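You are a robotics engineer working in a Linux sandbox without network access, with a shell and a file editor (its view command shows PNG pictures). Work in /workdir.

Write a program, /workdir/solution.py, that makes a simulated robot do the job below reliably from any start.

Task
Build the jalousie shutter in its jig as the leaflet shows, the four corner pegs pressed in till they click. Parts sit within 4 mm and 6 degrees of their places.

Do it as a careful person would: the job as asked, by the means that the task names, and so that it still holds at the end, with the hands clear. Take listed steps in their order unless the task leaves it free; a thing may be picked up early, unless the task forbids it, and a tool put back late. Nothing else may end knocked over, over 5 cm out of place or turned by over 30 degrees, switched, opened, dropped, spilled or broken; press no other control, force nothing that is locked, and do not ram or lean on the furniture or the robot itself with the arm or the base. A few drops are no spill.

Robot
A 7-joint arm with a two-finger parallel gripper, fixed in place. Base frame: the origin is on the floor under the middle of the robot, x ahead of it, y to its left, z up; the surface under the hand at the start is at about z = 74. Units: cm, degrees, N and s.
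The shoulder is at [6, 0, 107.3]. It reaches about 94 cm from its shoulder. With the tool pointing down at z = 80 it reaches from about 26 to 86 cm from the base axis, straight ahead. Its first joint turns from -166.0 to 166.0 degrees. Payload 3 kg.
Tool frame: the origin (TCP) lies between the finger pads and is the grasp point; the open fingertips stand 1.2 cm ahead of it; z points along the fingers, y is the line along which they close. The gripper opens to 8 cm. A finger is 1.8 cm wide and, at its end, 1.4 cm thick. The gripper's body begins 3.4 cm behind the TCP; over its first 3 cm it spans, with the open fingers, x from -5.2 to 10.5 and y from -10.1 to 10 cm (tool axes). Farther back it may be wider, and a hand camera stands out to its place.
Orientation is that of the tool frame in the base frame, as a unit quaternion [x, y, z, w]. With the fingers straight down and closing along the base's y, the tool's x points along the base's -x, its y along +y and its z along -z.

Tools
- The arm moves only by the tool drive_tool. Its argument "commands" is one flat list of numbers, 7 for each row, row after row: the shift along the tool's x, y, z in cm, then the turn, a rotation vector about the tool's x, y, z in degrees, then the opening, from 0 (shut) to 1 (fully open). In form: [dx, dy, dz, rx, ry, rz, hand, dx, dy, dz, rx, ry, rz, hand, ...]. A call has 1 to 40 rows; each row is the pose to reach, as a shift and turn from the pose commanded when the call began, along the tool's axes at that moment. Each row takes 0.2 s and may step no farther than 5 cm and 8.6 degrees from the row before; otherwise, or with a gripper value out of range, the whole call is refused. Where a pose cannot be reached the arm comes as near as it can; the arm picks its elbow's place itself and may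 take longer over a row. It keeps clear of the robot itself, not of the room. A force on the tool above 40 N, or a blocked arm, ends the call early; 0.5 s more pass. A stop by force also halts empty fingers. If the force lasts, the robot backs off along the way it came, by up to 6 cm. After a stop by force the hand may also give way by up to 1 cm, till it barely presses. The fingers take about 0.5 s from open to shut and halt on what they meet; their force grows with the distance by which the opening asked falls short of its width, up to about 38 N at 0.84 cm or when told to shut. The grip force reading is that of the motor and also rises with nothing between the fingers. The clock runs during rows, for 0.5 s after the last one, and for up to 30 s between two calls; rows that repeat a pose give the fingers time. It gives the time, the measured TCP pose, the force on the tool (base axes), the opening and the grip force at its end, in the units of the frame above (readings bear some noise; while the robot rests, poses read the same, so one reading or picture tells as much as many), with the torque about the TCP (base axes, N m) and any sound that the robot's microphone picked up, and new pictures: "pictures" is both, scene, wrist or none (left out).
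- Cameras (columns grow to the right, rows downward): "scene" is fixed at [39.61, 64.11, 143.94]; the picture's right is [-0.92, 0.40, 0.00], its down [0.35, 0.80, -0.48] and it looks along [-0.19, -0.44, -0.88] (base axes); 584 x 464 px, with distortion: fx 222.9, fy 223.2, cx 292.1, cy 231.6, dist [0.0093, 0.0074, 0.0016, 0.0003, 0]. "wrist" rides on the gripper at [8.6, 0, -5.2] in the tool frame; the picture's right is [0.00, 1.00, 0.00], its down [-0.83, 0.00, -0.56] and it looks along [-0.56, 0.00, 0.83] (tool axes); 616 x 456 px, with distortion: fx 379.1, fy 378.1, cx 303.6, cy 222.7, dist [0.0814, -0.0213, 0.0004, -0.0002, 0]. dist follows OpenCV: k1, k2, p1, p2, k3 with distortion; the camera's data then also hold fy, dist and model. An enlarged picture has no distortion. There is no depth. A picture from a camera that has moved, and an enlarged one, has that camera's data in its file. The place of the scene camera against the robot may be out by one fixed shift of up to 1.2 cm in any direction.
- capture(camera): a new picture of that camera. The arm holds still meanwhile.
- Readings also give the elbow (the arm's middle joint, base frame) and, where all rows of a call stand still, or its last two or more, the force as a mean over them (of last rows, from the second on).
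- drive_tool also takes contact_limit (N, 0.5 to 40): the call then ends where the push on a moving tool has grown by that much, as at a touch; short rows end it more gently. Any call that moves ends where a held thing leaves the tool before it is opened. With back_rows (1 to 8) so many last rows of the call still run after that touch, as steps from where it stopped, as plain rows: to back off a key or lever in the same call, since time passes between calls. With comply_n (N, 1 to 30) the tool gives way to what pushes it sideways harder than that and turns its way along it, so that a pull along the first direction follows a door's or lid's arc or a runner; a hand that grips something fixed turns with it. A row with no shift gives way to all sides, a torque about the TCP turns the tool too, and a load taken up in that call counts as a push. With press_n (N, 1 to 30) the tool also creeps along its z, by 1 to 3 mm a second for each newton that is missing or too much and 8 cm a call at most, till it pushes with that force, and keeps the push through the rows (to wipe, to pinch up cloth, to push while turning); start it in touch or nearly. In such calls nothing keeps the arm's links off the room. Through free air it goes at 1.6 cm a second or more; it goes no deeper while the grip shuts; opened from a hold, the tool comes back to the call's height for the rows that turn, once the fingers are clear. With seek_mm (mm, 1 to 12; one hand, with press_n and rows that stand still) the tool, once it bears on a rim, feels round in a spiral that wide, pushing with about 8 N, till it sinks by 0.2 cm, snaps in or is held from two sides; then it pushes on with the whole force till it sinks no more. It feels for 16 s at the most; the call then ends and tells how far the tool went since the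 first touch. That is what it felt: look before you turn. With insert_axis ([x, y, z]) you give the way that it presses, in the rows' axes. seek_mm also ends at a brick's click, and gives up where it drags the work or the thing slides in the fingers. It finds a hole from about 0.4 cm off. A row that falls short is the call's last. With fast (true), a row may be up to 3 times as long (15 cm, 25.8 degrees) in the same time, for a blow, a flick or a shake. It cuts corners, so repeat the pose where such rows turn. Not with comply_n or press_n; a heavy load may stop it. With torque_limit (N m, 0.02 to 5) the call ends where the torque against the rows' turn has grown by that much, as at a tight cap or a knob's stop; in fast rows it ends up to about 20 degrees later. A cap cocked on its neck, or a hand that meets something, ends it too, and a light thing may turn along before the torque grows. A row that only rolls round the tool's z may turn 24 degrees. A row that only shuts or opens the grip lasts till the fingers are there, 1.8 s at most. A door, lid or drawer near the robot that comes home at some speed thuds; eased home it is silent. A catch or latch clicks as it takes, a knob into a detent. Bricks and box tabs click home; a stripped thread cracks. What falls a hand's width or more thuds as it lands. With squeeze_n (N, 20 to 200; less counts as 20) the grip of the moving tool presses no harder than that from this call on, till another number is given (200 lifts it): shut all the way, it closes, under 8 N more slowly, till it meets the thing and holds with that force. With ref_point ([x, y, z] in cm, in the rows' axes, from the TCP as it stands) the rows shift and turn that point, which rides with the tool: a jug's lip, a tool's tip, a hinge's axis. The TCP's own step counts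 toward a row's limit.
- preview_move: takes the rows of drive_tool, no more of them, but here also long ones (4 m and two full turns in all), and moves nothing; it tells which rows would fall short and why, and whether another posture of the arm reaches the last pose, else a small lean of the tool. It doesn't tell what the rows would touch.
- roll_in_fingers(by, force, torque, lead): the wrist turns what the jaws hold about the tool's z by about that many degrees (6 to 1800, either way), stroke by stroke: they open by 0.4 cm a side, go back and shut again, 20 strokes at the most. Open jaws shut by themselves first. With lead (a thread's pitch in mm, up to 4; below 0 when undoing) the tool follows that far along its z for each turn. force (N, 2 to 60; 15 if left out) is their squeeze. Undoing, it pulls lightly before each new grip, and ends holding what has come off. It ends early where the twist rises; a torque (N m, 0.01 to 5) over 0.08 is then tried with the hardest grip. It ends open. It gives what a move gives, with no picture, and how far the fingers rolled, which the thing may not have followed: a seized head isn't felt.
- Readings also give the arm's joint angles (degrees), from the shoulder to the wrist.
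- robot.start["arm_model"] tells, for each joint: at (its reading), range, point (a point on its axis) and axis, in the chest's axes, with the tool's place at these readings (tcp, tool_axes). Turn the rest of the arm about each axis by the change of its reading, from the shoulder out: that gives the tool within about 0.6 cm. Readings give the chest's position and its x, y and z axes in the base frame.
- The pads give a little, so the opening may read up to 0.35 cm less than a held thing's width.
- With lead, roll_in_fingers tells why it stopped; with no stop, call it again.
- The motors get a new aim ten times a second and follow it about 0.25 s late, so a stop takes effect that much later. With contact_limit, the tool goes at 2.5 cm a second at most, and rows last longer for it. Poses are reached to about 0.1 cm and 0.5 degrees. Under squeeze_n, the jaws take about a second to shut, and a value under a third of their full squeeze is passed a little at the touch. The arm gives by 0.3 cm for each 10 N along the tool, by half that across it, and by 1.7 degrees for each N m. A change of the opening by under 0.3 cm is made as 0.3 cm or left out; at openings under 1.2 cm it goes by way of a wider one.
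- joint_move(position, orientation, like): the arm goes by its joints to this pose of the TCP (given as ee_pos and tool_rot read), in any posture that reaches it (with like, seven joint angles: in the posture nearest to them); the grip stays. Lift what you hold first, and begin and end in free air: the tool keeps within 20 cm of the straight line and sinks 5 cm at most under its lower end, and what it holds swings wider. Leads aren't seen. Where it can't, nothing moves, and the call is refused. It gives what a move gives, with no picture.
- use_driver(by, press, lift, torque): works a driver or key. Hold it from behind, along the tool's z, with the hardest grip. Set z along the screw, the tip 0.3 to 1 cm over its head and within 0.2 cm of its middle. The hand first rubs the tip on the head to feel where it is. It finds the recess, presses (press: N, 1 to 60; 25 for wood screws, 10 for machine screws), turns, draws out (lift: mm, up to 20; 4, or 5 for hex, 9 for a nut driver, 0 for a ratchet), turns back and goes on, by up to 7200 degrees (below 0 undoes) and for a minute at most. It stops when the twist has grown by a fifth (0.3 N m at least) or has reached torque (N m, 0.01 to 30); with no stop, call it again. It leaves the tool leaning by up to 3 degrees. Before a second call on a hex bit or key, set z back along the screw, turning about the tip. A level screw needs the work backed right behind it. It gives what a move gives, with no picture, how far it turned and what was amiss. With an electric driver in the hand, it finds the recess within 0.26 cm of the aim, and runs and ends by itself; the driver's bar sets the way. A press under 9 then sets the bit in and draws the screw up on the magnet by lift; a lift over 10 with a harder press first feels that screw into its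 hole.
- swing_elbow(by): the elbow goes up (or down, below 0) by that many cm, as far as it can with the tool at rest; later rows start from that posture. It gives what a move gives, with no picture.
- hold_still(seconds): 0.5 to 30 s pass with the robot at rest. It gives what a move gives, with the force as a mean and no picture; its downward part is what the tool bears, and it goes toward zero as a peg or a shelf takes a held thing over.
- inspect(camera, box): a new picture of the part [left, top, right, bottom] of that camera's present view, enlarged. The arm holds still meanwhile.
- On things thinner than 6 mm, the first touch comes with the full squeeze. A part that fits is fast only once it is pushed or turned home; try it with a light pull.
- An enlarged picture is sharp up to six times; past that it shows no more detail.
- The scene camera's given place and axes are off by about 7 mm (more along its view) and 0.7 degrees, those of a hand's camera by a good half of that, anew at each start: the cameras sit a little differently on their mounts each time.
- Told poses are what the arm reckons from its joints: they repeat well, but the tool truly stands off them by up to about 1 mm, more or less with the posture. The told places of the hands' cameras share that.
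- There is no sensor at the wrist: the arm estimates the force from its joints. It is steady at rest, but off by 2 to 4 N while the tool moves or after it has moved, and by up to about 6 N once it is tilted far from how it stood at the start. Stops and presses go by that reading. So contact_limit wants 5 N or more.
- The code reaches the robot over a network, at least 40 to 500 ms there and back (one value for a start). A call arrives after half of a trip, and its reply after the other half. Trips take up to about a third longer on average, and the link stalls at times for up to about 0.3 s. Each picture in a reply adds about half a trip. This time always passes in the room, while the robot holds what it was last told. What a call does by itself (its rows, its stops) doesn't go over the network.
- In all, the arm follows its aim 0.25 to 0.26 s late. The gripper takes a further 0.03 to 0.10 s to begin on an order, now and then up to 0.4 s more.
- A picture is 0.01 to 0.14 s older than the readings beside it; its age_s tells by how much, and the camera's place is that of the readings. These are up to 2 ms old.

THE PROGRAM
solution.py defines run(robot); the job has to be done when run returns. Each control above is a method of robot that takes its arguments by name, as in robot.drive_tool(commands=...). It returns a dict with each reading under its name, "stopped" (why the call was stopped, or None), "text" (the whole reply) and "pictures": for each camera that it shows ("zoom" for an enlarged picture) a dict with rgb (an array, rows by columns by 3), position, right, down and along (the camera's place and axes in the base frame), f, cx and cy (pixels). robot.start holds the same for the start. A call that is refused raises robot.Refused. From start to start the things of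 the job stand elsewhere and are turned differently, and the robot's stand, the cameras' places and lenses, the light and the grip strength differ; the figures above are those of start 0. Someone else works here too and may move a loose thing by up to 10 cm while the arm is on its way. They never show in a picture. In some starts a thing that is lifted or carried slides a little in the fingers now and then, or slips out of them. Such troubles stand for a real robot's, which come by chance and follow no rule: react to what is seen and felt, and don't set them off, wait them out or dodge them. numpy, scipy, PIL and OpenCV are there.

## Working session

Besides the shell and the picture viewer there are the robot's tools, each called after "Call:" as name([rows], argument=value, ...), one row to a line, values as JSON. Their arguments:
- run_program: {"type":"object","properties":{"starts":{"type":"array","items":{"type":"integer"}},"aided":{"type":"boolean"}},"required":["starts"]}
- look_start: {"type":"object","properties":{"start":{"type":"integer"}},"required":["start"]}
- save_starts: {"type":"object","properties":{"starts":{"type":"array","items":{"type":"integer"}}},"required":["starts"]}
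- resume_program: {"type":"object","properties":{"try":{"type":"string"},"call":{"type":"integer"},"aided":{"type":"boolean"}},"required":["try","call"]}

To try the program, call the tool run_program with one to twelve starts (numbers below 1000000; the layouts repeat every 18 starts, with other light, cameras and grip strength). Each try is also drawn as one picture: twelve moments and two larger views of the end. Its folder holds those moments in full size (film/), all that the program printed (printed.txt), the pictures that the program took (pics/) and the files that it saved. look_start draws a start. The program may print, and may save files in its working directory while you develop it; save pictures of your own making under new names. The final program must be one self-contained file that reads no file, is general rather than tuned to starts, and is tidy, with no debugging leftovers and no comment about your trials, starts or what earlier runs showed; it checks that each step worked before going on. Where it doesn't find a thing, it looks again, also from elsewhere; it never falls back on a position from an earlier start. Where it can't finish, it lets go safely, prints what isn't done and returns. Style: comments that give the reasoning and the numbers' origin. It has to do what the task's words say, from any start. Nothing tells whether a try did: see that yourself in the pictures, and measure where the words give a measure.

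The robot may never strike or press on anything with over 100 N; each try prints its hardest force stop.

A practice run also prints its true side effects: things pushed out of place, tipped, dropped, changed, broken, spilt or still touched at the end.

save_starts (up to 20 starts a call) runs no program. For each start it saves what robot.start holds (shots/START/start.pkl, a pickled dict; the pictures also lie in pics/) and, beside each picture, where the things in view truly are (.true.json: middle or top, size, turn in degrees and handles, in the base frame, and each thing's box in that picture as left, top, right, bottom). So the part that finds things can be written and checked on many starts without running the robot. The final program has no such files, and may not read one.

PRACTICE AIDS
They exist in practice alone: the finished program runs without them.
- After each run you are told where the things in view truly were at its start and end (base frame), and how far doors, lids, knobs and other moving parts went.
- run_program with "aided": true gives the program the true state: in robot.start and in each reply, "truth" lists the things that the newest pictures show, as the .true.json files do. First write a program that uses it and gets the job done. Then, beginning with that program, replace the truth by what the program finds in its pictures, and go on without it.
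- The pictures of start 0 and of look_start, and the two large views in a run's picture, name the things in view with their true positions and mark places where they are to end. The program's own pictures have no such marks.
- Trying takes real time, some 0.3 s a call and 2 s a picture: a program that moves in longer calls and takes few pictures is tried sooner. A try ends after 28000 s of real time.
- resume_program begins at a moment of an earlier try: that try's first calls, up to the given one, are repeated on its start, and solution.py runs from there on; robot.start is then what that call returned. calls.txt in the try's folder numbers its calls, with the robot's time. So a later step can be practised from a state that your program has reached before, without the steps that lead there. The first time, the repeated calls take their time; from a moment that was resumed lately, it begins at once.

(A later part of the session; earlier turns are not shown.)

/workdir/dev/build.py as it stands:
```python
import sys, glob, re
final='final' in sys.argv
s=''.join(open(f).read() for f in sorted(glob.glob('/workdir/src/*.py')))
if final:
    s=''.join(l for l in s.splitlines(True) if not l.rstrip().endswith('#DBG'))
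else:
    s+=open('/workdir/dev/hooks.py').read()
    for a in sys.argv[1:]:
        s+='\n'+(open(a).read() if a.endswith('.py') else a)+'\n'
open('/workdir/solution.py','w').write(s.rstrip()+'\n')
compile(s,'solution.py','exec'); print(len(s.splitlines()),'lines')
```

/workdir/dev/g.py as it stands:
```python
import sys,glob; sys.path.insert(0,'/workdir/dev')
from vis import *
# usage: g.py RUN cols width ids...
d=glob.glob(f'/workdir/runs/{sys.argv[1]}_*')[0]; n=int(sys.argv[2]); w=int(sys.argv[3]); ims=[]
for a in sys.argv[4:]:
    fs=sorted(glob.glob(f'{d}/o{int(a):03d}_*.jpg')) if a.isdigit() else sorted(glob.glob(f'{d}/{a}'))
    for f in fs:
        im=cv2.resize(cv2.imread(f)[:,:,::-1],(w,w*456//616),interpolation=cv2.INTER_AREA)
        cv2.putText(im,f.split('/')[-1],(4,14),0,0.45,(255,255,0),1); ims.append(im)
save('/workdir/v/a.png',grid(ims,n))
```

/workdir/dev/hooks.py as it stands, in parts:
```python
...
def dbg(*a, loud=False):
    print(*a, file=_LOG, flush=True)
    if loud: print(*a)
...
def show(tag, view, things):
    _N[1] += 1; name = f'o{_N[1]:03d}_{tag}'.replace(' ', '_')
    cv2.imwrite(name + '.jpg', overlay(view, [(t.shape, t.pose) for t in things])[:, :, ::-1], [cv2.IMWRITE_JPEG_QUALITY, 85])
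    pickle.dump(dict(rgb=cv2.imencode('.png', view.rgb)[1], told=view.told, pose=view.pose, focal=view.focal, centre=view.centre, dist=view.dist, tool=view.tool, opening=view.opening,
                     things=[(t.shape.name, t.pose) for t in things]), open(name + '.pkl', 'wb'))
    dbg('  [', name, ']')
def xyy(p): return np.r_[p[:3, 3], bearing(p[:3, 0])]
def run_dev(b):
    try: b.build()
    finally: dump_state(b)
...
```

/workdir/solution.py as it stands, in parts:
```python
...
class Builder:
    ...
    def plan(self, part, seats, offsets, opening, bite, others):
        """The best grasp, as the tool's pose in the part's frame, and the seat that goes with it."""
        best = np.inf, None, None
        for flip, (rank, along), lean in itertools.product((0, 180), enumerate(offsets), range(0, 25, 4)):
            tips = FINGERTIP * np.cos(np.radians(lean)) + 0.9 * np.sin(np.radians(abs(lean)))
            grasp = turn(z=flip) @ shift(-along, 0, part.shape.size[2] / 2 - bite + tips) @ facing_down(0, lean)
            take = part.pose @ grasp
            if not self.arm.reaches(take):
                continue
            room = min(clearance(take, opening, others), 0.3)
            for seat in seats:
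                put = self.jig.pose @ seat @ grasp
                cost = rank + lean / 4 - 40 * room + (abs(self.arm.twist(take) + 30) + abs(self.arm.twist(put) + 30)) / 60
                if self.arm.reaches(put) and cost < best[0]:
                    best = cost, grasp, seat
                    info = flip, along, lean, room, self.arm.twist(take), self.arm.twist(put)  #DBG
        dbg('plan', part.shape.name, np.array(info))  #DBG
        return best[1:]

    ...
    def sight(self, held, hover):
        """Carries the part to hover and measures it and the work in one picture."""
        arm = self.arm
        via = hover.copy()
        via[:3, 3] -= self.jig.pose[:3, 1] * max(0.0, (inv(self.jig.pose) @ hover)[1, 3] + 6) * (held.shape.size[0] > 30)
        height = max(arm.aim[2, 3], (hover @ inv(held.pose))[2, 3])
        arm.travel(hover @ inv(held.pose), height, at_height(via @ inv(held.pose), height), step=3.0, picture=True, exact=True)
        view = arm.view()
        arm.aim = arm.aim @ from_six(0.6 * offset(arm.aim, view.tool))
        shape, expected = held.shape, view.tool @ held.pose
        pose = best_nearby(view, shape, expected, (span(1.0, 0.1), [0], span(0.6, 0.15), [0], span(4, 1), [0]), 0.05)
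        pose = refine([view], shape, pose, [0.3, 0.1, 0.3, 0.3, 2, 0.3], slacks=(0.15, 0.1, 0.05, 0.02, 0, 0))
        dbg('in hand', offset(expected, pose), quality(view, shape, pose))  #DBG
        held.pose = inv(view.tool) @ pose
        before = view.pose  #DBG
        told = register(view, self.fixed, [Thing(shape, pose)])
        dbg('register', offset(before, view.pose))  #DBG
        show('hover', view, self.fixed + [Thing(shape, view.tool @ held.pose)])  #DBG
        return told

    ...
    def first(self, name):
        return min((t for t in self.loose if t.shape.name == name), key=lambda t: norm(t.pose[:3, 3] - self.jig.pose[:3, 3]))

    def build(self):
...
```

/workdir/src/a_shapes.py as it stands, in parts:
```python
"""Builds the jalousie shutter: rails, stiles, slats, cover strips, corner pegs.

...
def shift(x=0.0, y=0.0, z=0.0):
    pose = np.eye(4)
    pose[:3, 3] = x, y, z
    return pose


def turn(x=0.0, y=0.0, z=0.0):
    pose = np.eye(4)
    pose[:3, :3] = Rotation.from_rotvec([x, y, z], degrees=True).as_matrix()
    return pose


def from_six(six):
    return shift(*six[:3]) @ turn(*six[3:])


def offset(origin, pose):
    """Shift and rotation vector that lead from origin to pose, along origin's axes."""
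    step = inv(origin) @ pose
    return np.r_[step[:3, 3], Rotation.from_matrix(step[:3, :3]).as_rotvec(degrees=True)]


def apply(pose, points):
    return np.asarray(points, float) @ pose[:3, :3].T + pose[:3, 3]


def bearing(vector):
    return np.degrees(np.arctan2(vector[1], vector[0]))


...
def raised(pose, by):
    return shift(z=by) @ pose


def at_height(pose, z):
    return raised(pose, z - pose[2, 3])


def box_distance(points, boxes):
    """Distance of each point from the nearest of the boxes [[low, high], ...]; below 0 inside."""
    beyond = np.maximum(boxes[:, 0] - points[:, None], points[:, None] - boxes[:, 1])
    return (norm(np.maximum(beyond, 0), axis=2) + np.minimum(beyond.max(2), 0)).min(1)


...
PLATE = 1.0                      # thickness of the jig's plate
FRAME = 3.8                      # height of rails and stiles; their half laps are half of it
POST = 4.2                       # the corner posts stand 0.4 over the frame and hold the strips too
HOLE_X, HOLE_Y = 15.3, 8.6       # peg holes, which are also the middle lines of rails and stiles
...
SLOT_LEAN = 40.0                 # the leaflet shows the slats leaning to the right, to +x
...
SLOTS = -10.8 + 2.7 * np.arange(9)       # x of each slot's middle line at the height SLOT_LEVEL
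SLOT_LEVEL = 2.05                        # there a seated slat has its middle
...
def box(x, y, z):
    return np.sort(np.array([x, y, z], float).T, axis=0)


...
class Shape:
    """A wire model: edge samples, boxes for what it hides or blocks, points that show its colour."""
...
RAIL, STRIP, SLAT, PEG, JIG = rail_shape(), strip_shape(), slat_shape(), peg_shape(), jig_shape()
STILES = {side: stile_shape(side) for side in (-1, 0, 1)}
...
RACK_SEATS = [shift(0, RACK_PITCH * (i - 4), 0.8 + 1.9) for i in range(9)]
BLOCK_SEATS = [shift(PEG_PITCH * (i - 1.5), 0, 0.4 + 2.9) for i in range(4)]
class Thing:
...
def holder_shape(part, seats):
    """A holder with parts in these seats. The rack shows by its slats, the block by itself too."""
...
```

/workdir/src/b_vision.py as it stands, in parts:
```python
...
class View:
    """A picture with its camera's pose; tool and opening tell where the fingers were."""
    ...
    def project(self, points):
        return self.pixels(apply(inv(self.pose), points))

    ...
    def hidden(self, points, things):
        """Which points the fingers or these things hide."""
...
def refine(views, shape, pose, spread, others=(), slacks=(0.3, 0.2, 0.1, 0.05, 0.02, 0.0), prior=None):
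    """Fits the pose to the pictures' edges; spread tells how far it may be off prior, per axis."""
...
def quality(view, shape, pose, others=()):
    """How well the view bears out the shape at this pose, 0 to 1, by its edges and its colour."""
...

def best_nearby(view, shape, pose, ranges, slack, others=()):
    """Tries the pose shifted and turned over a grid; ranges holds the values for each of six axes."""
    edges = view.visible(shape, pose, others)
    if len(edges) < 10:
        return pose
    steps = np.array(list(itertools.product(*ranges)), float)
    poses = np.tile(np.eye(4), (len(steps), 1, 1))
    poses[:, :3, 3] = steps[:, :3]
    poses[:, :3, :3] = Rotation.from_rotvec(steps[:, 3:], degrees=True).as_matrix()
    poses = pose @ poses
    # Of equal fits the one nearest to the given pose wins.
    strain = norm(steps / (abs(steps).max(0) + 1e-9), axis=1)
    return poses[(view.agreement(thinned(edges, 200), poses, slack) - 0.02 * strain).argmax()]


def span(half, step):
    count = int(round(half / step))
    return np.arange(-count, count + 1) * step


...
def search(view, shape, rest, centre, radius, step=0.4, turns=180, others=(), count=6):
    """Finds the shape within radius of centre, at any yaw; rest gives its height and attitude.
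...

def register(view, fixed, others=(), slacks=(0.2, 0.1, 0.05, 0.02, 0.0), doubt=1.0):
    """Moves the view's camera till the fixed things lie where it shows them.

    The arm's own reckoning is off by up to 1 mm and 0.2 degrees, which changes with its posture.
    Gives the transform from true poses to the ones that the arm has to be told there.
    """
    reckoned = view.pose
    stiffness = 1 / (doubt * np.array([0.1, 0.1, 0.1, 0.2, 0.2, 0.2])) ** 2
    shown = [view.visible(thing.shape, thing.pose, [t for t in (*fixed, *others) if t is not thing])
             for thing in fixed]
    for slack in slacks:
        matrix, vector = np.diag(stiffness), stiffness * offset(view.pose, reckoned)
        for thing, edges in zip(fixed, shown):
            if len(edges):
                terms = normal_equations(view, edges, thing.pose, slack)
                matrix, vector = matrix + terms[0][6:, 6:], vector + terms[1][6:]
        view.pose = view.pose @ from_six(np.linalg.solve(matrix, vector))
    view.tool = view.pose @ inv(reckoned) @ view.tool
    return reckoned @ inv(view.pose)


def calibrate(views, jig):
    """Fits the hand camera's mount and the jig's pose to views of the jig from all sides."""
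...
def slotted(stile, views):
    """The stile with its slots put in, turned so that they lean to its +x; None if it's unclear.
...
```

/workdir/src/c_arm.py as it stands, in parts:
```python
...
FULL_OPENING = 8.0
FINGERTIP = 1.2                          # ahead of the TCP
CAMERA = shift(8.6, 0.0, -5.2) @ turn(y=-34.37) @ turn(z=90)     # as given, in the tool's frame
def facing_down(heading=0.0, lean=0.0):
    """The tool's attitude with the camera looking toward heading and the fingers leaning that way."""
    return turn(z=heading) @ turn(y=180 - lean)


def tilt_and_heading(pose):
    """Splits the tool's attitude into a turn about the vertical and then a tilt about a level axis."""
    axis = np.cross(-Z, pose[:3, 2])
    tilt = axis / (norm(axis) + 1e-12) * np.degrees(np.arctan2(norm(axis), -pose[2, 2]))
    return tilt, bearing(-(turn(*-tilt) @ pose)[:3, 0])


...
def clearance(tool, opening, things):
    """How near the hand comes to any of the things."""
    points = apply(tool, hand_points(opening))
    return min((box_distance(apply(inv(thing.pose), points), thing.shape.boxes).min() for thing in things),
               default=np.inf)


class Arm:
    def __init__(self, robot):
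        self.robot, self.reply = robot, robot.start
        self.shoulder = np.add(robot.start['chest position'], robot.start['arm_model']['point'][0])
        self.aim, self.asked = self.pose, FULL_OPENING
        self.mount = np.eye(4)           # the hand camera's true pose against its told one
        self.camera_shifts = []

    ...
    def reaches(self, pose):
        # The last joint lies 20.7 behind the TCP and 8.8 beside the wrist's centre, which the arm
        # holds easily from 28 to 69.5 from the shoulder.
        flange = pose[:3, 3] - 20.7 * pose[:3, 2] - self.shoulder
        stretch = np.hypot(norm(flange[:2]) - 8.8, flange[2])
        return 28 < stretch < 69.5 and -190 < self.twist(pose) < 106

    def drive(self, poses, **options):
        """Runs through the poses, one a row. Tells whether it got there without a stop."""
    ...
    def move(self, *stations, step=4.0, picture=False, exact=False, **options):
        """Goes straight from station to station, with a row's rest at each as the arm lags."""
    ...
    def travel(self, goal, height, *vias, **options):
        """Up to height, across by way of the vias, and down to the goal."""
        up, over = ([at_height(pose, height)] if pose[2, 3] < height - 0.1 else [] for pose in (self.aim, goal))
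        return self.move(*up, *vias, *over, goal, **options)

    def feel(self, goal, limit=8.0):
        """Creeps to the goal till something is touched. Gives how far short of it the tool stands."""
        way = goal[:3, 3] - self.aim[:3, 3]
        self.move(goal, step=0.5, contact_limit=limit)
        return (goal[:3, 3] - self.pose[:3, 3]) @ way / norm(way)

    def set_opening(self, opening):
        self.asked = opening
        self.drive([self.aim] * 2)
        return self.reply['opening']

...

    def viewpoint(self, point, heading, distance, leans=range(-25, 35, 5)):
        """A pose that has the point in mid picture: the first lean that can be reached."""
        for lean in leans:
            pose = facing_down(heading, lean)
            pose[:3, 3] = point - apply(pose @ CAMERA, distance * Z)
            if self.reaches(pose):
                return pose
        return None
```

View /workdir/v/a.png

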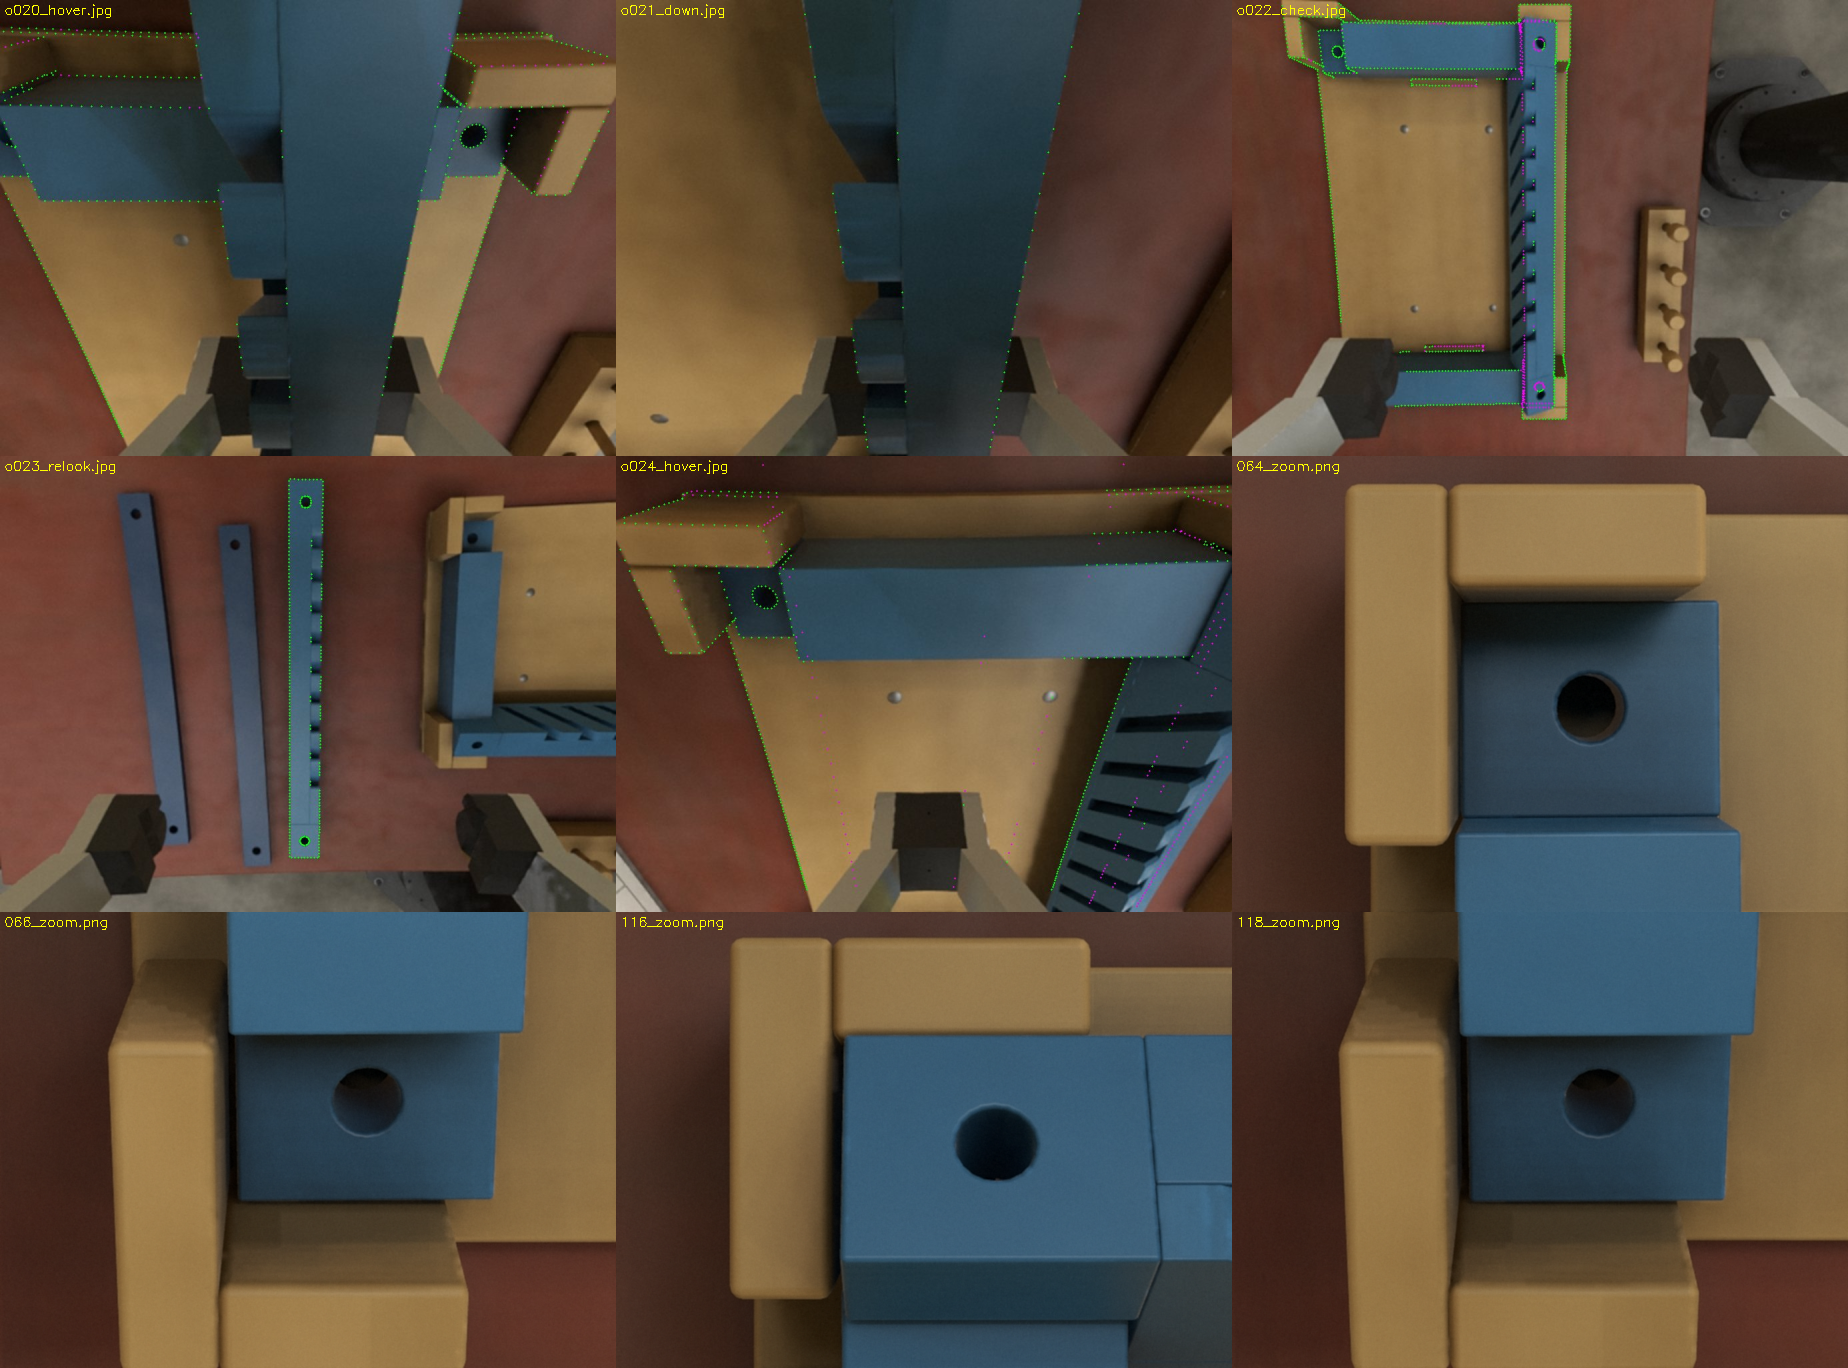

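```bash
cd /workdir
cat > src/d_job.py <<'E'
# ---------------------------------------------------------------------------------------------
# The bench: what lies where
# ---------------------------------------------------------------------------------------------

TABLE = 74.0
TALLEST = 6.2            # over the table: the pegs in their block, and the tallest thing at the start
SURE = 0.7               # true finds have a quality of about 0.9 and more, false ones under 0.65


class Mishap(Exception):
    """A step went wrong and may be tried again."""


class Bench:
    def __init__(self, arm):
        self.arm = arm
        self.jig, self.built, self.loose = None, [], []
        self.seats = {SLAT: list(RACK_SEATS), PEG: list(BLOCK_SEATS)}
        self.stock = {RAIL: 2, STILES[0]: 2, STRIP: 2, SLAT: 0, PEG: 0}      # on the table, not in holders

    @property
    def fixed(self):
        return [self.jig, *self.built]

    @property
    def table(self):
        return self.jig.pose[2, 3] - PLATE

    @property
    def clear(self):
        """The TCP's height at which the empty hand passes over everything."""
        return self.table + TALLEST + 3.5

    def besides(self, *things):
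        return [thing for thing in self.fixed + self.loose if thing not in things]

    def look(self, pose):
        self.arm.asked = FULL_OPENING
        self.arm.travel(pose, self.clear, picture=True)
        return self.arm.view()

    def look_at(self, point, distance, headings, leans=range(-25, 35, 5)):
        """Looks at a point of the jig's frame, as steeply as the arm can; headings are the jig's too."""
        for lean, heading in itertools.product(leans, headings):
            pose = self.jig.pose @ facing_down(heading, lean)
            pose[:3, 3] = apply(self.jig.pose, point) - pose[:3, :3] @ apply(CAMERA, distance * Z)
            if self.arm.reaches(pose):
                return self.look(pose)
        return self.look(self.arm.aim)

    def find_jig(self):
        scene = View(self.arm.robot.start['pictures']['scene'])
        pose = search(scene, JIG, shift(z=TABLE + PLATE), (40, 20), 80, step=1.5, count=3)[0][1]
        if pose[:2, 1] @ (pose[:2, 3] - self.arm.shoulder[:2]) < 0:
            pose = pose @ turn(z=180)
        self.jig = Thing(JIG, at_height(pose, TABLE + PLATE))
        views = [self.look_at((0, 0, 0), 36, [90])]
        pose = search(views[0], JIG, shift(z=TABLE + PLATE), pose[:3, 3], 4, step=0.7, count=2)[0][1]
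        self.jig.pose = pose if pose[:3, 0] @ self.jig.pose[:3, 0] > 0 else pose @ turn(z=180)
        views.append(self.look_at((30, 0, 0), 42, [80]))
        views.append(self.look_at((0, -3, 0), 35, [90], [15, 5]))
        for heading in (60, 160, 260):
            views.append(self.look(self.jig.pose @ shift(0, -4, 24) @ facing_down(heading)))
        views.append(self.look_at((-29, 0, 0), 44, [270]))
        self.arm.mount, self.jig.pose = calibrate(views, self.jig)
        dbg('mount', offset(np.eye(4), self.arm.mount), 'jig', xyy(self.jig.pose))  #DBG
        for view in views:
            view.pose, view.tool = view.told @ self.arm.mount, view.told @ inv(CAMERA)
        for view in (views[1], views[6], views[0], views[5]):
            self.survey(view)

    def missing(self):
        """(shape, height of its origin over the table, number) of what isn't found yet."""
        wanted = [(holder_shape(part, seats), 0.0, 1) for part, seats in self.seats.items() if seats]
        wanted += [(shape, shape.size[2] / 2, count) for shape, count in self.stock.items()]
        wanted = [(shape, rest, count - len(self.known(shape.name))) for shape, rest, count in wanted]
        return [item for item in wanted if item[2] > 0]

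    def known(self, name):
        return [thing for thing in self.loose if thing.shape.name == name]

    def track(self, thing, view, others):
        """Fits the thing anew near its last place, and tells whether it is there."""
        pose = refine([view], thing.shape, thing.pose, [0.5, 0.5, 0.1, 0.2, 0.2, 2], others,
                      (0.4, 0.3, 0.2, 0.1, 0.05, 0, 0))
        score = quality(view, thing.shape, pose, others)
        dbg('track', thing.shape.name, offset(thing.pose, pose), round(score, 2))  #DBG
        if score > SURE:
            thing.pose = pose
        return score > SURE

    def survey(self, view):
        """Forgets the loose things that this view shows to be gone, and looks for all missing ones."""
        for thing in list(self.loose):
            others = self.besides(thing)
            if shown(view, thing.shape, thing.pose, others) > 0.8 and not self.track(thing, view, others):
                self.loose.remove(thing)
        for shape, rest, count in self.missing():
            hits = search(view, shape, shift(z=self.table + rest), self.jig.pose[:3, 3], 75, others=self.besides())
            dbg('search', shape.name, [(round(q, 2), xyy(inv(self.jig.pose) @ p).round(1).tolist()) for q, p in hits if q > 0.5])  #DBG
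            for score, pose in hits:
                thing, others = Thing(shape, pose), self.besides()
                if count and score > SURE and shown(view, shape, pose, others) > 0.8 and not overlaps(thing, others):
                    thing = slotted(thing, [view]) if shape is STILES[0] else thing
                    if thing:
                        self.loose.append(thing)
                        count -= 1
        show('survey', view, self.loose)  #DBG

    def look_around(self, pose):
        self.survey(self.look_at((inv(self.jig.pose) @ pose)[:3, 3] * (1, 1, 0), 44, [90, 270]))

    def find(self, name):
        """The loose thing of this name that lies nearest to the jig."""
        for x, y in itertools.product((0, 30, -30, 48, -48), (-12, 8)):
            if not self.known(name):
                self.look_around(self.jig.pose @ shift(x, y))
        if not self.known(name):
            raise Mishap(f'no {name} is to be seen')
        return min(self.known(name), key=lambda thing: norm(thing.pose[:3, 3] - self.jig.pose[:3, 3]))


E
cat > src/e_build.py <<'E'
# ---------------------------------------------------------------------------------------------
# Building
# ---------------------------------------------------------------------------------------------

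class Grip:
    """How a kind of part is taken.

    offsets: from its middle toward the camera, the best first. They bring an end into the picture.
    bite: how far the fingertips reach down from its top. play: between each pad and the part.
    """

    def __init__(self, offsets, bite, play, turns=(0, 180)):
        self.offsets, self.bite, self.play, self.turns = offsets, bite, play, turns

    def pose(self, shape, yaw, along, lean):
        tips = FINGERTIP * np.cos(np.radians(lean)) + 0.9 * np.sin(np.radians(abs(lean)))
        return turn(z=yaw) @ shift(-along, 0, shape.size[2] / 2 - self.bite + tips) @ facing_down(0, lean)


GRIPS = {'rail': Grip((2.5, 3.5, 4.5), 2.0, 0.5),
         'stile': Grip((0, 1, -1, 2, -2, 3, -3), 2.0, 0.5),
         'cover strip': Grip((9.0, 10.0, 11.0), 0.85, 0.5),
         'slat': Grip((2.0, 3.0, 4.0, 5.0), 1.25, 0.2),
         'peg': Grip((0,), 1.25, 0.4, (0, 90, 180, 270))}


class Builder:
    def __init__(self, robot):
        self.arm = Arm(robot)
        self.bench = Bench(self.arm)

    # -- Taking and carrying ---------------------------------------------------------------

    def plan(self, part, seats, others):
        """The best grasp, as the tool's pose in the part's frame, and the seat that goes with it."""
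        arm, grip = self.arm, GRIPS[part.shape.name]
        plans = []
        for yaw, (rank, along), lean in itertools.product(grip.turns, enumerate(grip.offsets), range(0, 25, 4)):
            grasp = grip.pose(part.shape, yaw, along, lean)
            take = part.pose @ grasp
            if arm.reaches(take):
                room = min(clearance(take, part.shape.size[1] + 2 * grip.play, others), 0.3)
                for seat in seats:
                    put = self.bench.jig.pose @ seat @ grasp
                    twist = abs(arm.twist(take) + 30) + abs(arm.twist(put) + 30)
                    if arm.reaches(put):
                        plans.append((rank + lean / 4 - 40 * room + twist / 60, grasp, seat))
                        plans[-1] += (np.array([yaw, along, lean, room, arm.twist(take), arm.twist(put)]),)  #DBG
        if not plans:
            raise Mishap(f'the {part.shape.name} is out of reach')
        dbg('plan', part.shape.name, min(plans, key=lambda plan: plan[0])[3])  #DBG
        return min(plans, key=lambda plan: plan[0])[1:3]

    def take(self, source, part, seats, others):
        """Grasps the part, which is the source or stands in it. Gives it in the tool's frame."""
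        arm, bench = self.arm, self.bench
        grasp, seat = self.plan(part, seats, others)
        arm.asked = part.shape.size[1] + 2 * GRIPS[part.shape.name].play
        above = at_height(part.pose @ grasp, max((part.pose @ grasp)[2, 3] + 2.5, bench.table + TALLEST + 1.8))
        arm.travel(above, bench.clear, exact=True, picture=True)
        view, place = arm.view(), inv(source.pose) @ part.pose
        there = bench.track(source, view, bench.besides(source))
        if there and part is not source:
            part.pose = source.pose @ place
            there = bench.track(part, view, others)
        show('close', view, [source])  #DBG
        if not there:
            raise Mishap(f'the {source.shape.name} is no longer where it was')
        arm.aim = arm.aim @ from_six(0.6 * offset(arm.aim, view.tool))
        goal = part.pose @ grasp
        arm.move(at_height(goal, above[2, 3] - 0.6), exact=True)
        if arm.feel(goal, 6.0) > 0.25:
            arm.move(above, step=1.5)
            raise Mishap(f'the fingers touched something at the {part.shape.name}')
        opening = arm.asked
        if abs(arm.set_opening(0.0) - part.shape.size[1]) > 0.3:
            arm.set_opening(opening)
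            arm.move(above, step=1.5)
            raise Mishap(f'the fingers missed the {part.shape.name}')
        arm.move(raised(goal, bench.table + TALLEST + 1 + part.shape.size[2] / 2 - part.pose[2, 3]), step=1.5)
        return Thing(part.shape, inv(grasp)), seat

    def fetch(self, kind, seats_for):
        """Takes a part of this kind, from the table or from its holder."""
        bench = self.bench
        for _ in range(5):
            if kind in bench.seats:
                source = bench.find('rack' if kind is SLAT else 'block')
                seats = sorted(bench.seats[kind], key=lambda seat: norm((source.pose @ seat)[:3, 3] - self.arm.shoulder))
                ends = [seat for seat in seats if seat is bench.seats[kind][0] or seat is bench.seats[kind][-1]]
                left = [seat for seat in bench.seats[kind] if seat is not ends[-1]]
                part = Thing(kind, source.pose @ ends[-1])
                others = bench.besides(source) + [Thing(kind, source.pose @ seat) for seat in left]
            else:
                source = part = bench.find(kind.name)
                others = bench.besides(source)
            try:
                held, seat = self.take(source, part, seats_for(part.shape), others)
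            except Mishap as mishap:
                dbg('mishap', mishap, loud=True)  #DBG
                bench.look_around(source.pose)
                continue
            if part is source:
                bench.stock[kind] -= 1
                bench.loose.remove(source)
            else:
                bench.seats[kind] = left
                if left:
                    source.shape = holder_shape(kind, left)
                else:
                    bench.loose.remove(source)
            return held, seat
        raise Mishap(f'no {kind.name} could be taken')

    def sight(self, held, hover):
        """Carries the part to hover and measures it and the work in one picture.

        Gives the view, and the transform from true poses to those that the arm has to be told.
        """
        arm, bench, shape = self.arm, self.bench, held.shape
        goal = hover @ inv(held.pose)
        height = max(arm.aim[2, 3], goal[2, 3])
        # A long part is turned in front of the jig's middle, so that it swings clear of the leaflet.
        forward = max(0.0, (inv(bench.jig.pose) @ hover)[1, 3] + 6)
        vias = [at_height(shift(*(-forward * bench.jig.pose[:3, 1])) @ goal, height)] * int(shape.size[0] > 30 and forward > 1)
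        arm.travel(goal, height, *vias, step=3.0, picture=True, exact=True)
        view = arm.view()
        arm.aim = arm.aim @ from_six(0.6 * offset(arm.aim, view.tool))
        expected = view.tool @ held.pose
        slide = shift(*view.tool[:3, 3]) @ np.diag([1, 1, 1, 1.0])
        pose = best_nearby(view, shape, expected, (span(1.0, 0.1), [0], span(0.6, 0.15), [0], span(4, 1), [0]), 0.05)
        pose = refine([view], shape, pose, [0.3, 0.1, 0.3, 0.3, 2, 0.3], slacks=(0.15, 0.1, 0.05, 0.02, 0, 0))
        score = quality(view, shape, pose)
        dbg('in hand', offset(expected, pose), round(score, 2))  #DBG
        held.pose = inv(view.tool) @ pose
        before = view.pose  #DBG
        told = register(view, bench.fixed, [Thing(shape, pose)])
        dbg('register', offset(before, view.pose))  #DBG
        show('hover', view, bench.fixed + [Thing(shape, view.tool @ held.pose)])  #DBG
        if score < 0.4:
            raise Mishap(f'the {shape.name} is not in the hand')
        return view, told

    def heading(self):
        """Where the camera looks now, in the jig's frame."""
        return tilt_and_heading(inv(self.bench.jig.pose) @ self.arm.aim)[1]

    # -- Rails, stiles and cover strips ----------------------------------------------------

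    def lay(self, kind, seats_for, entry, ledge):
        """Lays a long part between the posts.

        Its ends pass the posts' tops at entry over its seat. From ledge down it is hemmed in on
        the inner side as well.
        """
        arm, bench = self.arm, self.bench
        held, seat = self.fetch(kind, seats_for)
        shape, jig = held.shape, bench.jig.pose
        inward = -seat[:3, 3] * (1, 1, 0) / norm(seat[:2, 3])
        far, inner = -np.sign(held.pose[0, 0]), np.sign(inward @ seat[:3, 1])
        back = -far * seat[:3, 0] * (shape.size[0] / 2 - abs(inv(held.pose)[0, 3]) - 5)
        hover = jig @ shift(*(6 * inward + back)) @ at_height(seat, TALLEST + shape.size[2] / 2)
        _, told = self.sight(held, hover)
        pivot = shift(far * shape.size[0] / 2, 0, POST + 0.2 - entry - seat[2, 3])

        def tool_at(lengthwise, outward, height, pitch):
            pose = seat @ shift(far * lengthwise, -inner * outward, height) @ pivot @ turn(y=far * pitch) @ inv(pivot)
            return told @ jig @ pose @ inv(held.pose)

        wall, inside, low, past = 0.13, entry - 0.27, ledge + 0.12, max(ledge - 0.25, 0.1)
        stages = np.array([(-0.4, -0.4, entry + 0.5, 4.5), (-0.4, -0.4, inside, 4.5), (wall, -0.4, inside, 4.5),
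                           (wall, -0.4, inside, 0), (0, -0.4, low, 0), (0, wall, low, 0), (0, wall, past, 0),
                           (0, 0.02, 0.1, 0), (0, 0.02, -0.05, 0)])
        arm.travel(tool_at(*stages[0]), arm.aim[2, 3], exact=True)
        rows = []
        for start, end in zip(stages, stages[1:]):
            count = int(norm((end - start) / (0.5, 0.5, 0.5, 1.2))) + 1
            rows += [tool_at(*(start + (end - start) * min(1, k / count))) for k in range(1, count + 2)]
        arm.drive(rows + rows[-1:], contact_limit=20, pictures='wrist')
        view = arm.view()
        pose = refine([view], shape, view.tool @ held.pose, [0.3, 0.1, 0.3, 0.3, 2, 0.3], bench.fixed)
        dbg('down', offset(told @ jig @ seat, pose), arm.reply['torque'], loud=True)  #DBG
        show('down', view, [Thing(shape, pose)])  #DBG
        arm.set_opening(shape.size[1] + 1.0)
        arm.move(raised(arm.aim, 3), step=1.5)
        view = bench.look_at(seat[:3, 3], 13 + 0.7 * shape.size[0], [self.heading()])
        register(view, bench.fixed, [Thing(shape, jig @ seat)])
        pose = refine([view], shape, jig @ seat, [0.3, 0.3, 0.3, 1, 1, 1], bench.fixed)
        miss, score = offset(jig @ seat, pose), quality(view, shape, pose, bench.fixed)
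        dbg('check', shape.name, miss, round(score, 2), loud=True)  #DBG
        show('check', view, bench.fixed + [Thing(shape, pose)])  #DBG
        if score < SURE:
            raise Mishap(f'the {shape.name} is not in its place')
        bench.built.append(Thing(shape, refine([view], shape, jig @ seat, [0.1, 0.1, 0.01, 0.01, 0.01, 0.3], bench.fixed)))

    # -- Slats -----------------------------------------------------------------------------

    def slot(self, k):
        """The k-th pair of slots in the jig's frame: z up the slot, the origin in a seated slat's middle."""
        ends = sorted((apply(inv(self.bench.jig.pose) @ thing.pose, (SLOTS[k], 0, 0))
                       for thing in self.bench.built if thing.shape.name == 'stile'), key=lambda end: end[1])
        x, y, _ = np.mean(ends, axis=0)
        return shift(x, y, SLOT_LEVEL) @ turn(z=bearing(ends[1] - ends[0]) - 90) @ turn(y=SLOT_LEAN)

    def slide_slat(self, k):
        arm, bench = self.arm, self.bench
        jig = bench.jig.pose
        held, seat = self.fetch(SLAT, lambda shape: [self.slot(k) @ shift(z=3) @ turn(z=yaw) for yaw in (90, -90)])
        facing_way = turn(z=bearing((inv(self.slot(k)) @ seat)[:3, 0]))

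        def slat_at(out, tilt, aside=0.0):
            return jig @ self.slot(k) @ shift(aside, 0, out - 1.9) @ turn(y=tilt - SLOT_LEAN) @ shift(z=1.9) @ facing_way

        table = Thing(Shape('table', None, [box((-99, 99), (-99, 99), (-9, -PLATE))], None, []), jig)
        for out, tilt in ((0.8, 40), (1.4, 40), (2.0, 40), (2.8, 38), (3.1, 36), (3.3, 34), (3.4, 32), (3.45, 29), (3.5, 26)):
            if clearance(slat_at(out, tilt) @ inv(held.pose), 2.0, bench.besides() + [table]) > 0.25:
                break
        dbg('slat', k, out, tilt, loud=True)  #DBG
        view, told = self.sight(held, slat_at(7.5, tilt))
        tool_at = lambda *place: told @ slat_at(*place) @ inv(held.pose)
        arm.move(tool_at(4.9, tilt, 0.08), exact=True)
        arm.move(tool_at(3.9, tilt, 0.06), tool_at(out, tilt), step=0.5, contact_limit=8)
        dbg('short', offset(arm.pose, tool_at(out, tilt)), arm.reply['force'], loud=True)  #DBG
        show('in', arm.view(), bench.fixed + [Thing(SLAT, inv(told) @ arm.pose @ held.pose)])  #DBG
        arm.set_opening(2.0)
        arm.move(arm.aim @ shift(z=-3), step=1.5)
        for _ in range(3):
            view = bench.look_at(self.slot(k)[:3, 3], 25, [90])
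            register(view, bench.fixed)
            home = slat_at(0, SLOT_LEAN)
            pose = best_nearby(view, SLAT, home, ([0], span(0.3, 0.1), np.arange(0, 3.7, 0.1), [0], [0], [0]), 0.04, bench.fixed)
            pose = refine([view], SLAT, pose, [0.2, 0.1, 0.3, 3, 2, 0.5], bench.fixed, (0.1, 0.05, 0, 0))
            miss = offset(home, pose)
            dbg('slat check', miss, round(quality(view, SLAT, pose, bench.fixed), 2), loud=True)  #DBG
            show('slat', view, bench.fixed + [Thing(SLAT, pose)])  #DBG
            if miss[2] < 0.15:
                break
            arm.asked = 0.0
            tip = lambda out: jig @ self.slot(k) @ shift(z=1.9 + out) @ turn(y=20 - SLOT_LEAN) @ facing_down(90) @ shift(z=-FINGERTIP)
            arm.travel(tip(miss[2] + 1.0), bench.clear + 2)
            dbg('push', arm.feel(tip(0.1), 10), loud=True)  #DBG
            arm.move(arm.aim @ shift(z=-3), step=1.5)
        bench.built.append(Thing(SLAT, home))

    # -- Pegs ------------------------------------------------------------------------------

    def press_peg(self, end, side):
        arm, bench = self.arm, self.bench
        jig = bench.jig.pose
        home = shift(end * HOLE_X, side * HOLE_Y, FRAME + 1.0 - 1.5)
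        held, seat = self.fetch(PEG, lambda shape: [home @ turn(z=yaw) for yaw in range(0, 360, 90)])
        view, told = self.sight(held, raised(jig @ seat, 4.4 + 1.5))
        strip = min((t for t in bench.built if t.shape is STRIP), key=lambda t: norm(t.pose[:3, 3] - (jig @ seat)[:3, 3]))
        hole = min(apply(strip.pose, [(-HOLE_X, 0, 0), (HOLE_X, 0, 0)]), key=lambda p: norm(p - (jig @ seat)[:3, 3]))
        pose = jig @ seat
        pose[:2, 3] = hole[:2]
        goal = told @ pose @ inv(held.pose)
        arm.move(raised(goal, 4.4 + 0.4), exact=True)
        for out in (3.6, 2.6, 1.6, 0.8, 0.4, 0.0, -0.3, -0.6):
            short = arm.feel(raised(goal, out), 25)
            dbg('peg', out, round(short, 2), arm.reply['force'], loud=True)  #DBG
        arm.set_opening(3.0)
        arm.move(raised(arm.aim, 3), step=1.5)
        view = bench.look_at(seat[:3, 3], 18, [self.heading()], [10, 0])
        register(view, bench.fixed)
        fit = refine([view], PEG, pose, [0.05, 0.05, 0.5, 0.1, 0.1, 0.1], bench.fixed)
        dbg('peg check', offset(pose, fit), quality(view, PEG, fit, bench.fixed), loud=True)  #DBG
        show('peg', view, bench.fixed + [Thing(PEG, fit)])  #DBG
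        bench.built.append(Thing(PEG, pose))

    # -- The leaflet's steps ---------------------------------------------------------------

    def steps(self):
        either_way = lambda seat: lambda shape: [seat, seat @ turn(z=180)]
        for end in (-1, 1):
            yield 'rail', self.lay, RAIL, either_way(shift(end * (HOLE_X + 0.02), 0, 1.9) @ turn(z=90)), POST, 0.3
        for _ in range(2):
            yield 'stile', self.lay, STILES[0], lambda shape: [shift(0, -HOLE_Y if shape is STILES[1] else HOLE_Y, 1.9)], POST - 1.9, 1.9
        for k in range(9):
            yield 'slat', self.slide_slat, k
        for side in (1, -1):
            yield 'cover strip', self.lay, STRIP, either_way(shift(0, side * HOLE_Y, FRAME + 0.5)), POST - FRAME, 0.0
        for side, end in itertools.product((1, -1), (-1, 1)):
            yield 'peg', self.press_peg, end, side


def run(robot):
    builder = Builder(robot)
    run_dev(builder)  #DBG
E
python3 - <<'E'
p='/workdir/src/b_vision.py'; s=open(p).read()
s=s.replace('''def best_nearby(''','''def shown(view, shape, pose, others):
    """The share of the shape that the view has in plain sight."""
    core = apply(pose, shape.core)
    return (view.project(core)[1] & ~view.hidden(core, others)).mean()


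def overlaps(thing, others):
    core = apply(thing.pose, thing.shape.core)
    return any(box_distance(apply(inv(other.pose), core), other.shape.boxes).min() < 0 for other in others)


def best_nearby(''')
open(p,'w').write(s)
p='/workdir/src/c_arm.py'; s=open(p).read()
a=s.index("    def viewpoint(")
s=s[:a]+"\n"
open(p,'w').write(s)
p='/workdir/dev/hooks.py'; s=open(p).read()
a=s.index("def run_dev(")
s=s[:a]+'''RESUME=None; STOP=99
_NAMES={'RAIL':RAIL,'STRIP':STRIP,'SLAT':SLAT,'PEG':PEG,'JIG':JIG,'S1':STILES[1],'S-1':STILES[-1],'S0':STILES[0]}
def dump_state(b,k):
    n=b.bench; names={id(v):k for k,v in _NAMES.items()}
    f=lambda ts:[(names.get(id(t.shape),t.shape.name),t.pose) for t in ts]
    pickle.dump(dict(k=k,t=b.arm.reply['time_s'],jig=n.jig.pose,built=f(n.built),loose=f(n.loose),mount=b.arm.mount,shifts=b.arm.camera_shifts,seats=[n.seats[SLAT],n.seats[PEG]],
        stock={names[id(s)]:c for s,c in n.stock.items()},aim=b.arm.aim,asked=b.arm.asked,shoulder=b.arm.shoulder),open(f'state{k:02d}.pkl','wb'))
def load_state(b,d):
    n=b.bench; n.jig=Thing(JIG,d['jig']); n.seats={SLAT:d['seats'][0],PEG:d['seats'][1]}; n.stock={_NAMES[k]:c for k,c in d['stock'].items()}
    f=lambda ts:[Thing(_NAMES[k] if k in _NAMES else holder_shape(SLAT if k=='rack' else PEG,n.seats[SLAT if k=='rack' else PEG]),p) for k,p in ts]
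    n.built,n.loose=f(d['built']),f(d['loose']); a=b.arm; a.mount,a.camera_shifts,a.aim,a.asked,a.shoulder=d['mount'],d['shifts'],d['aim'],d['asked'],d['shoulder']
    return d['k']
def run_dev(b):
    k0=0
    if RESUME: k0=load_state(b,pickle.loads(base64.b64decode(RESUME)))
    else: b.bench.find_jig()
    for k,(name,f,*a) in enumerate(b.steps()):
        if k<k0: continue
        dump_state(b,k); dbg('=== step',k,name,b.arm.reply['time_s'])
        if k>=STOP: break
        f(*a)
'''
open(p,'w').write(s)
p='/workdir/dev/build.py'; s=open(p).read()
s=s.replace("    for a in sys.argv[1:]:\n","""    for a in sys.argv[1:]:
        if a.startswith('R:'):
            import base64,pickle
            run,k=a[2:].split(':'); d=glob.glob(f'/workdir/runs/{run}_*')[0]; raw=open(f'{d}/state{int(k):02d}.pkl','rb').read(); t=pickle.loads(raw)['t']
            print('resume',d.split('/')[-1],[l for l in open(d+'/calls.txt') if abs(float(l.split()[1])-t)<0.11])
            s+=f'\\nRESUME={base64.b64encode(raw)!r}\\n'; continue
""")
open(p,'w').write(s)
p='/workdir/src/c_arm.py'; s=open(p).read()
s=s.replace("self.shoulder = np.add(robot.start['chest position'], robot.start['arm_model']['point'][0])","self.shoulder = np.add(robot.start['chest position'], (6.0, 0.0, 0.0))")
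open(p,'w').write(s)
E
python3 dev/build.py STOP=7
```

```text
1190 lines
```

Call:
run_program(starts=[0])

```text
start 0: the program crashed; ended at 91 s after 24 calls; force stops 0; side effects: none; picture: runs/011_start0/film.png
truly, at the start (base frame, cm): short blue rail middle [48.1, 24.7, 75.9], turned 48.0 degrees; slotted blue stile middle [22.6, 67.0, 75.9], turned 39.0 degrees; dark blue cover strip middle [11.3, 76.0, 74.5], turned 46.0 degrees; short blue rail middle [59.2, 26.0, 75.9], turned 34.0 degrees; slotted blue stile middle [17.3, 73.8, 75.9], turned 44.0 degrees; dark blue cover strip middle [7.2, 83.8, 74.5], turned 47.0 degrees; white slat middle [65.4, 46.8, 76.7], turned -41.0 degrees; white slat middle [67.3, 45.2, 76.7], turned -41.0 degrees; white slat middle [69.1, 43.7, 76.7], turned -41.0 degrees; white slat middle [70.9, 42.1, 76.7], turned -41.0 degrees; white slat middle [72.7, 40.5, 76.7], turned -41.0 degrees; white slat middle [74.5, 39.0, 76.7], turned -41.0 degrees; white slat middle [76.3, 37.4, 76.7], turned -41.0 degrees; white slat middle [78.1, 35.8, 76.7], turned -41.0 degrees; white slat middle [80.0, 34.2, 76.7], turned -41.0 degrees; corner peg middle [17.5, 49.0, 77.3], turned -45.0 degrees
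truly, at the end (base frame, cm): short blue rail middle [30.2, 65.9, 76.8], turned -45.0 degrees; slotted blue stile middle [22.6, 67.0, 75.9], turned 39.0 degrees; dark blue cover strip middle [11.3, 76.0, 74.5], turned 46.0 degrees; short blue rail middle [59.3, 25.8, 75.9], turned 35.0 degrees; slotted blue stile middle [17.3, 73.8, 75.9], turned 44.0 degrees; dark blue cover strip middle [7.2, 83.8, 74.5], turned 47.0 degrees; white slat middle [65.4, 46.8, 76.7], turned -41.0 degrees; white slat middle [67.3, 45.2, 76.7], turned -41.0 degrees; white slat middle [69.1, 43.7, 76.7], turned -41.0 degrees; white slat middle [70.9, 42.1, 76.7], turned -41.0 degrees; white slat middle [72.7, 40.5, 76.7], turned -41.0 degrees; white slat middle [74.5, 39.0, 76.7], turned -41.0 degrees; white slat middle [76.3, 37.4, 76.7], turned -41.0 degrees; white slat middle [78.1, 35.8, 76.7], turned -41.0 degrees; white slat middle [80.0, 34.2, 76.7], turned -41.0 degrees; corner peg middle [17.5, 49.0, 77.3], turned -45.0 degrees
down [ 0.   -0.02 -0.05 -0.26 -0.25  0.09] [-0.08, -0.07, -0.03]
check rail [-0.04 -0.05 -0.05 -0.1  -0.01  0.08] 0.98
Traceback (most recent call last):
  File "solution.py", line 1137, in run
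    run_dev(builder)  #DBG
    ~~~~~~~^^^^^^^^^
  File "solution.py", line 1188, in run_dev
    f(*a)
    ~^^^^
  File "solution.py", line 1011, in lay
    _, told = self.sight(held, hover)
              ~~~~~~~~~~^^^^^^^^^^^^^
  File "solution.py", line 989, in sight
    raise Mishap(f'the {shape.name} is not in the hand')
<run_path>.Mishap: the rail is not in the hand
```

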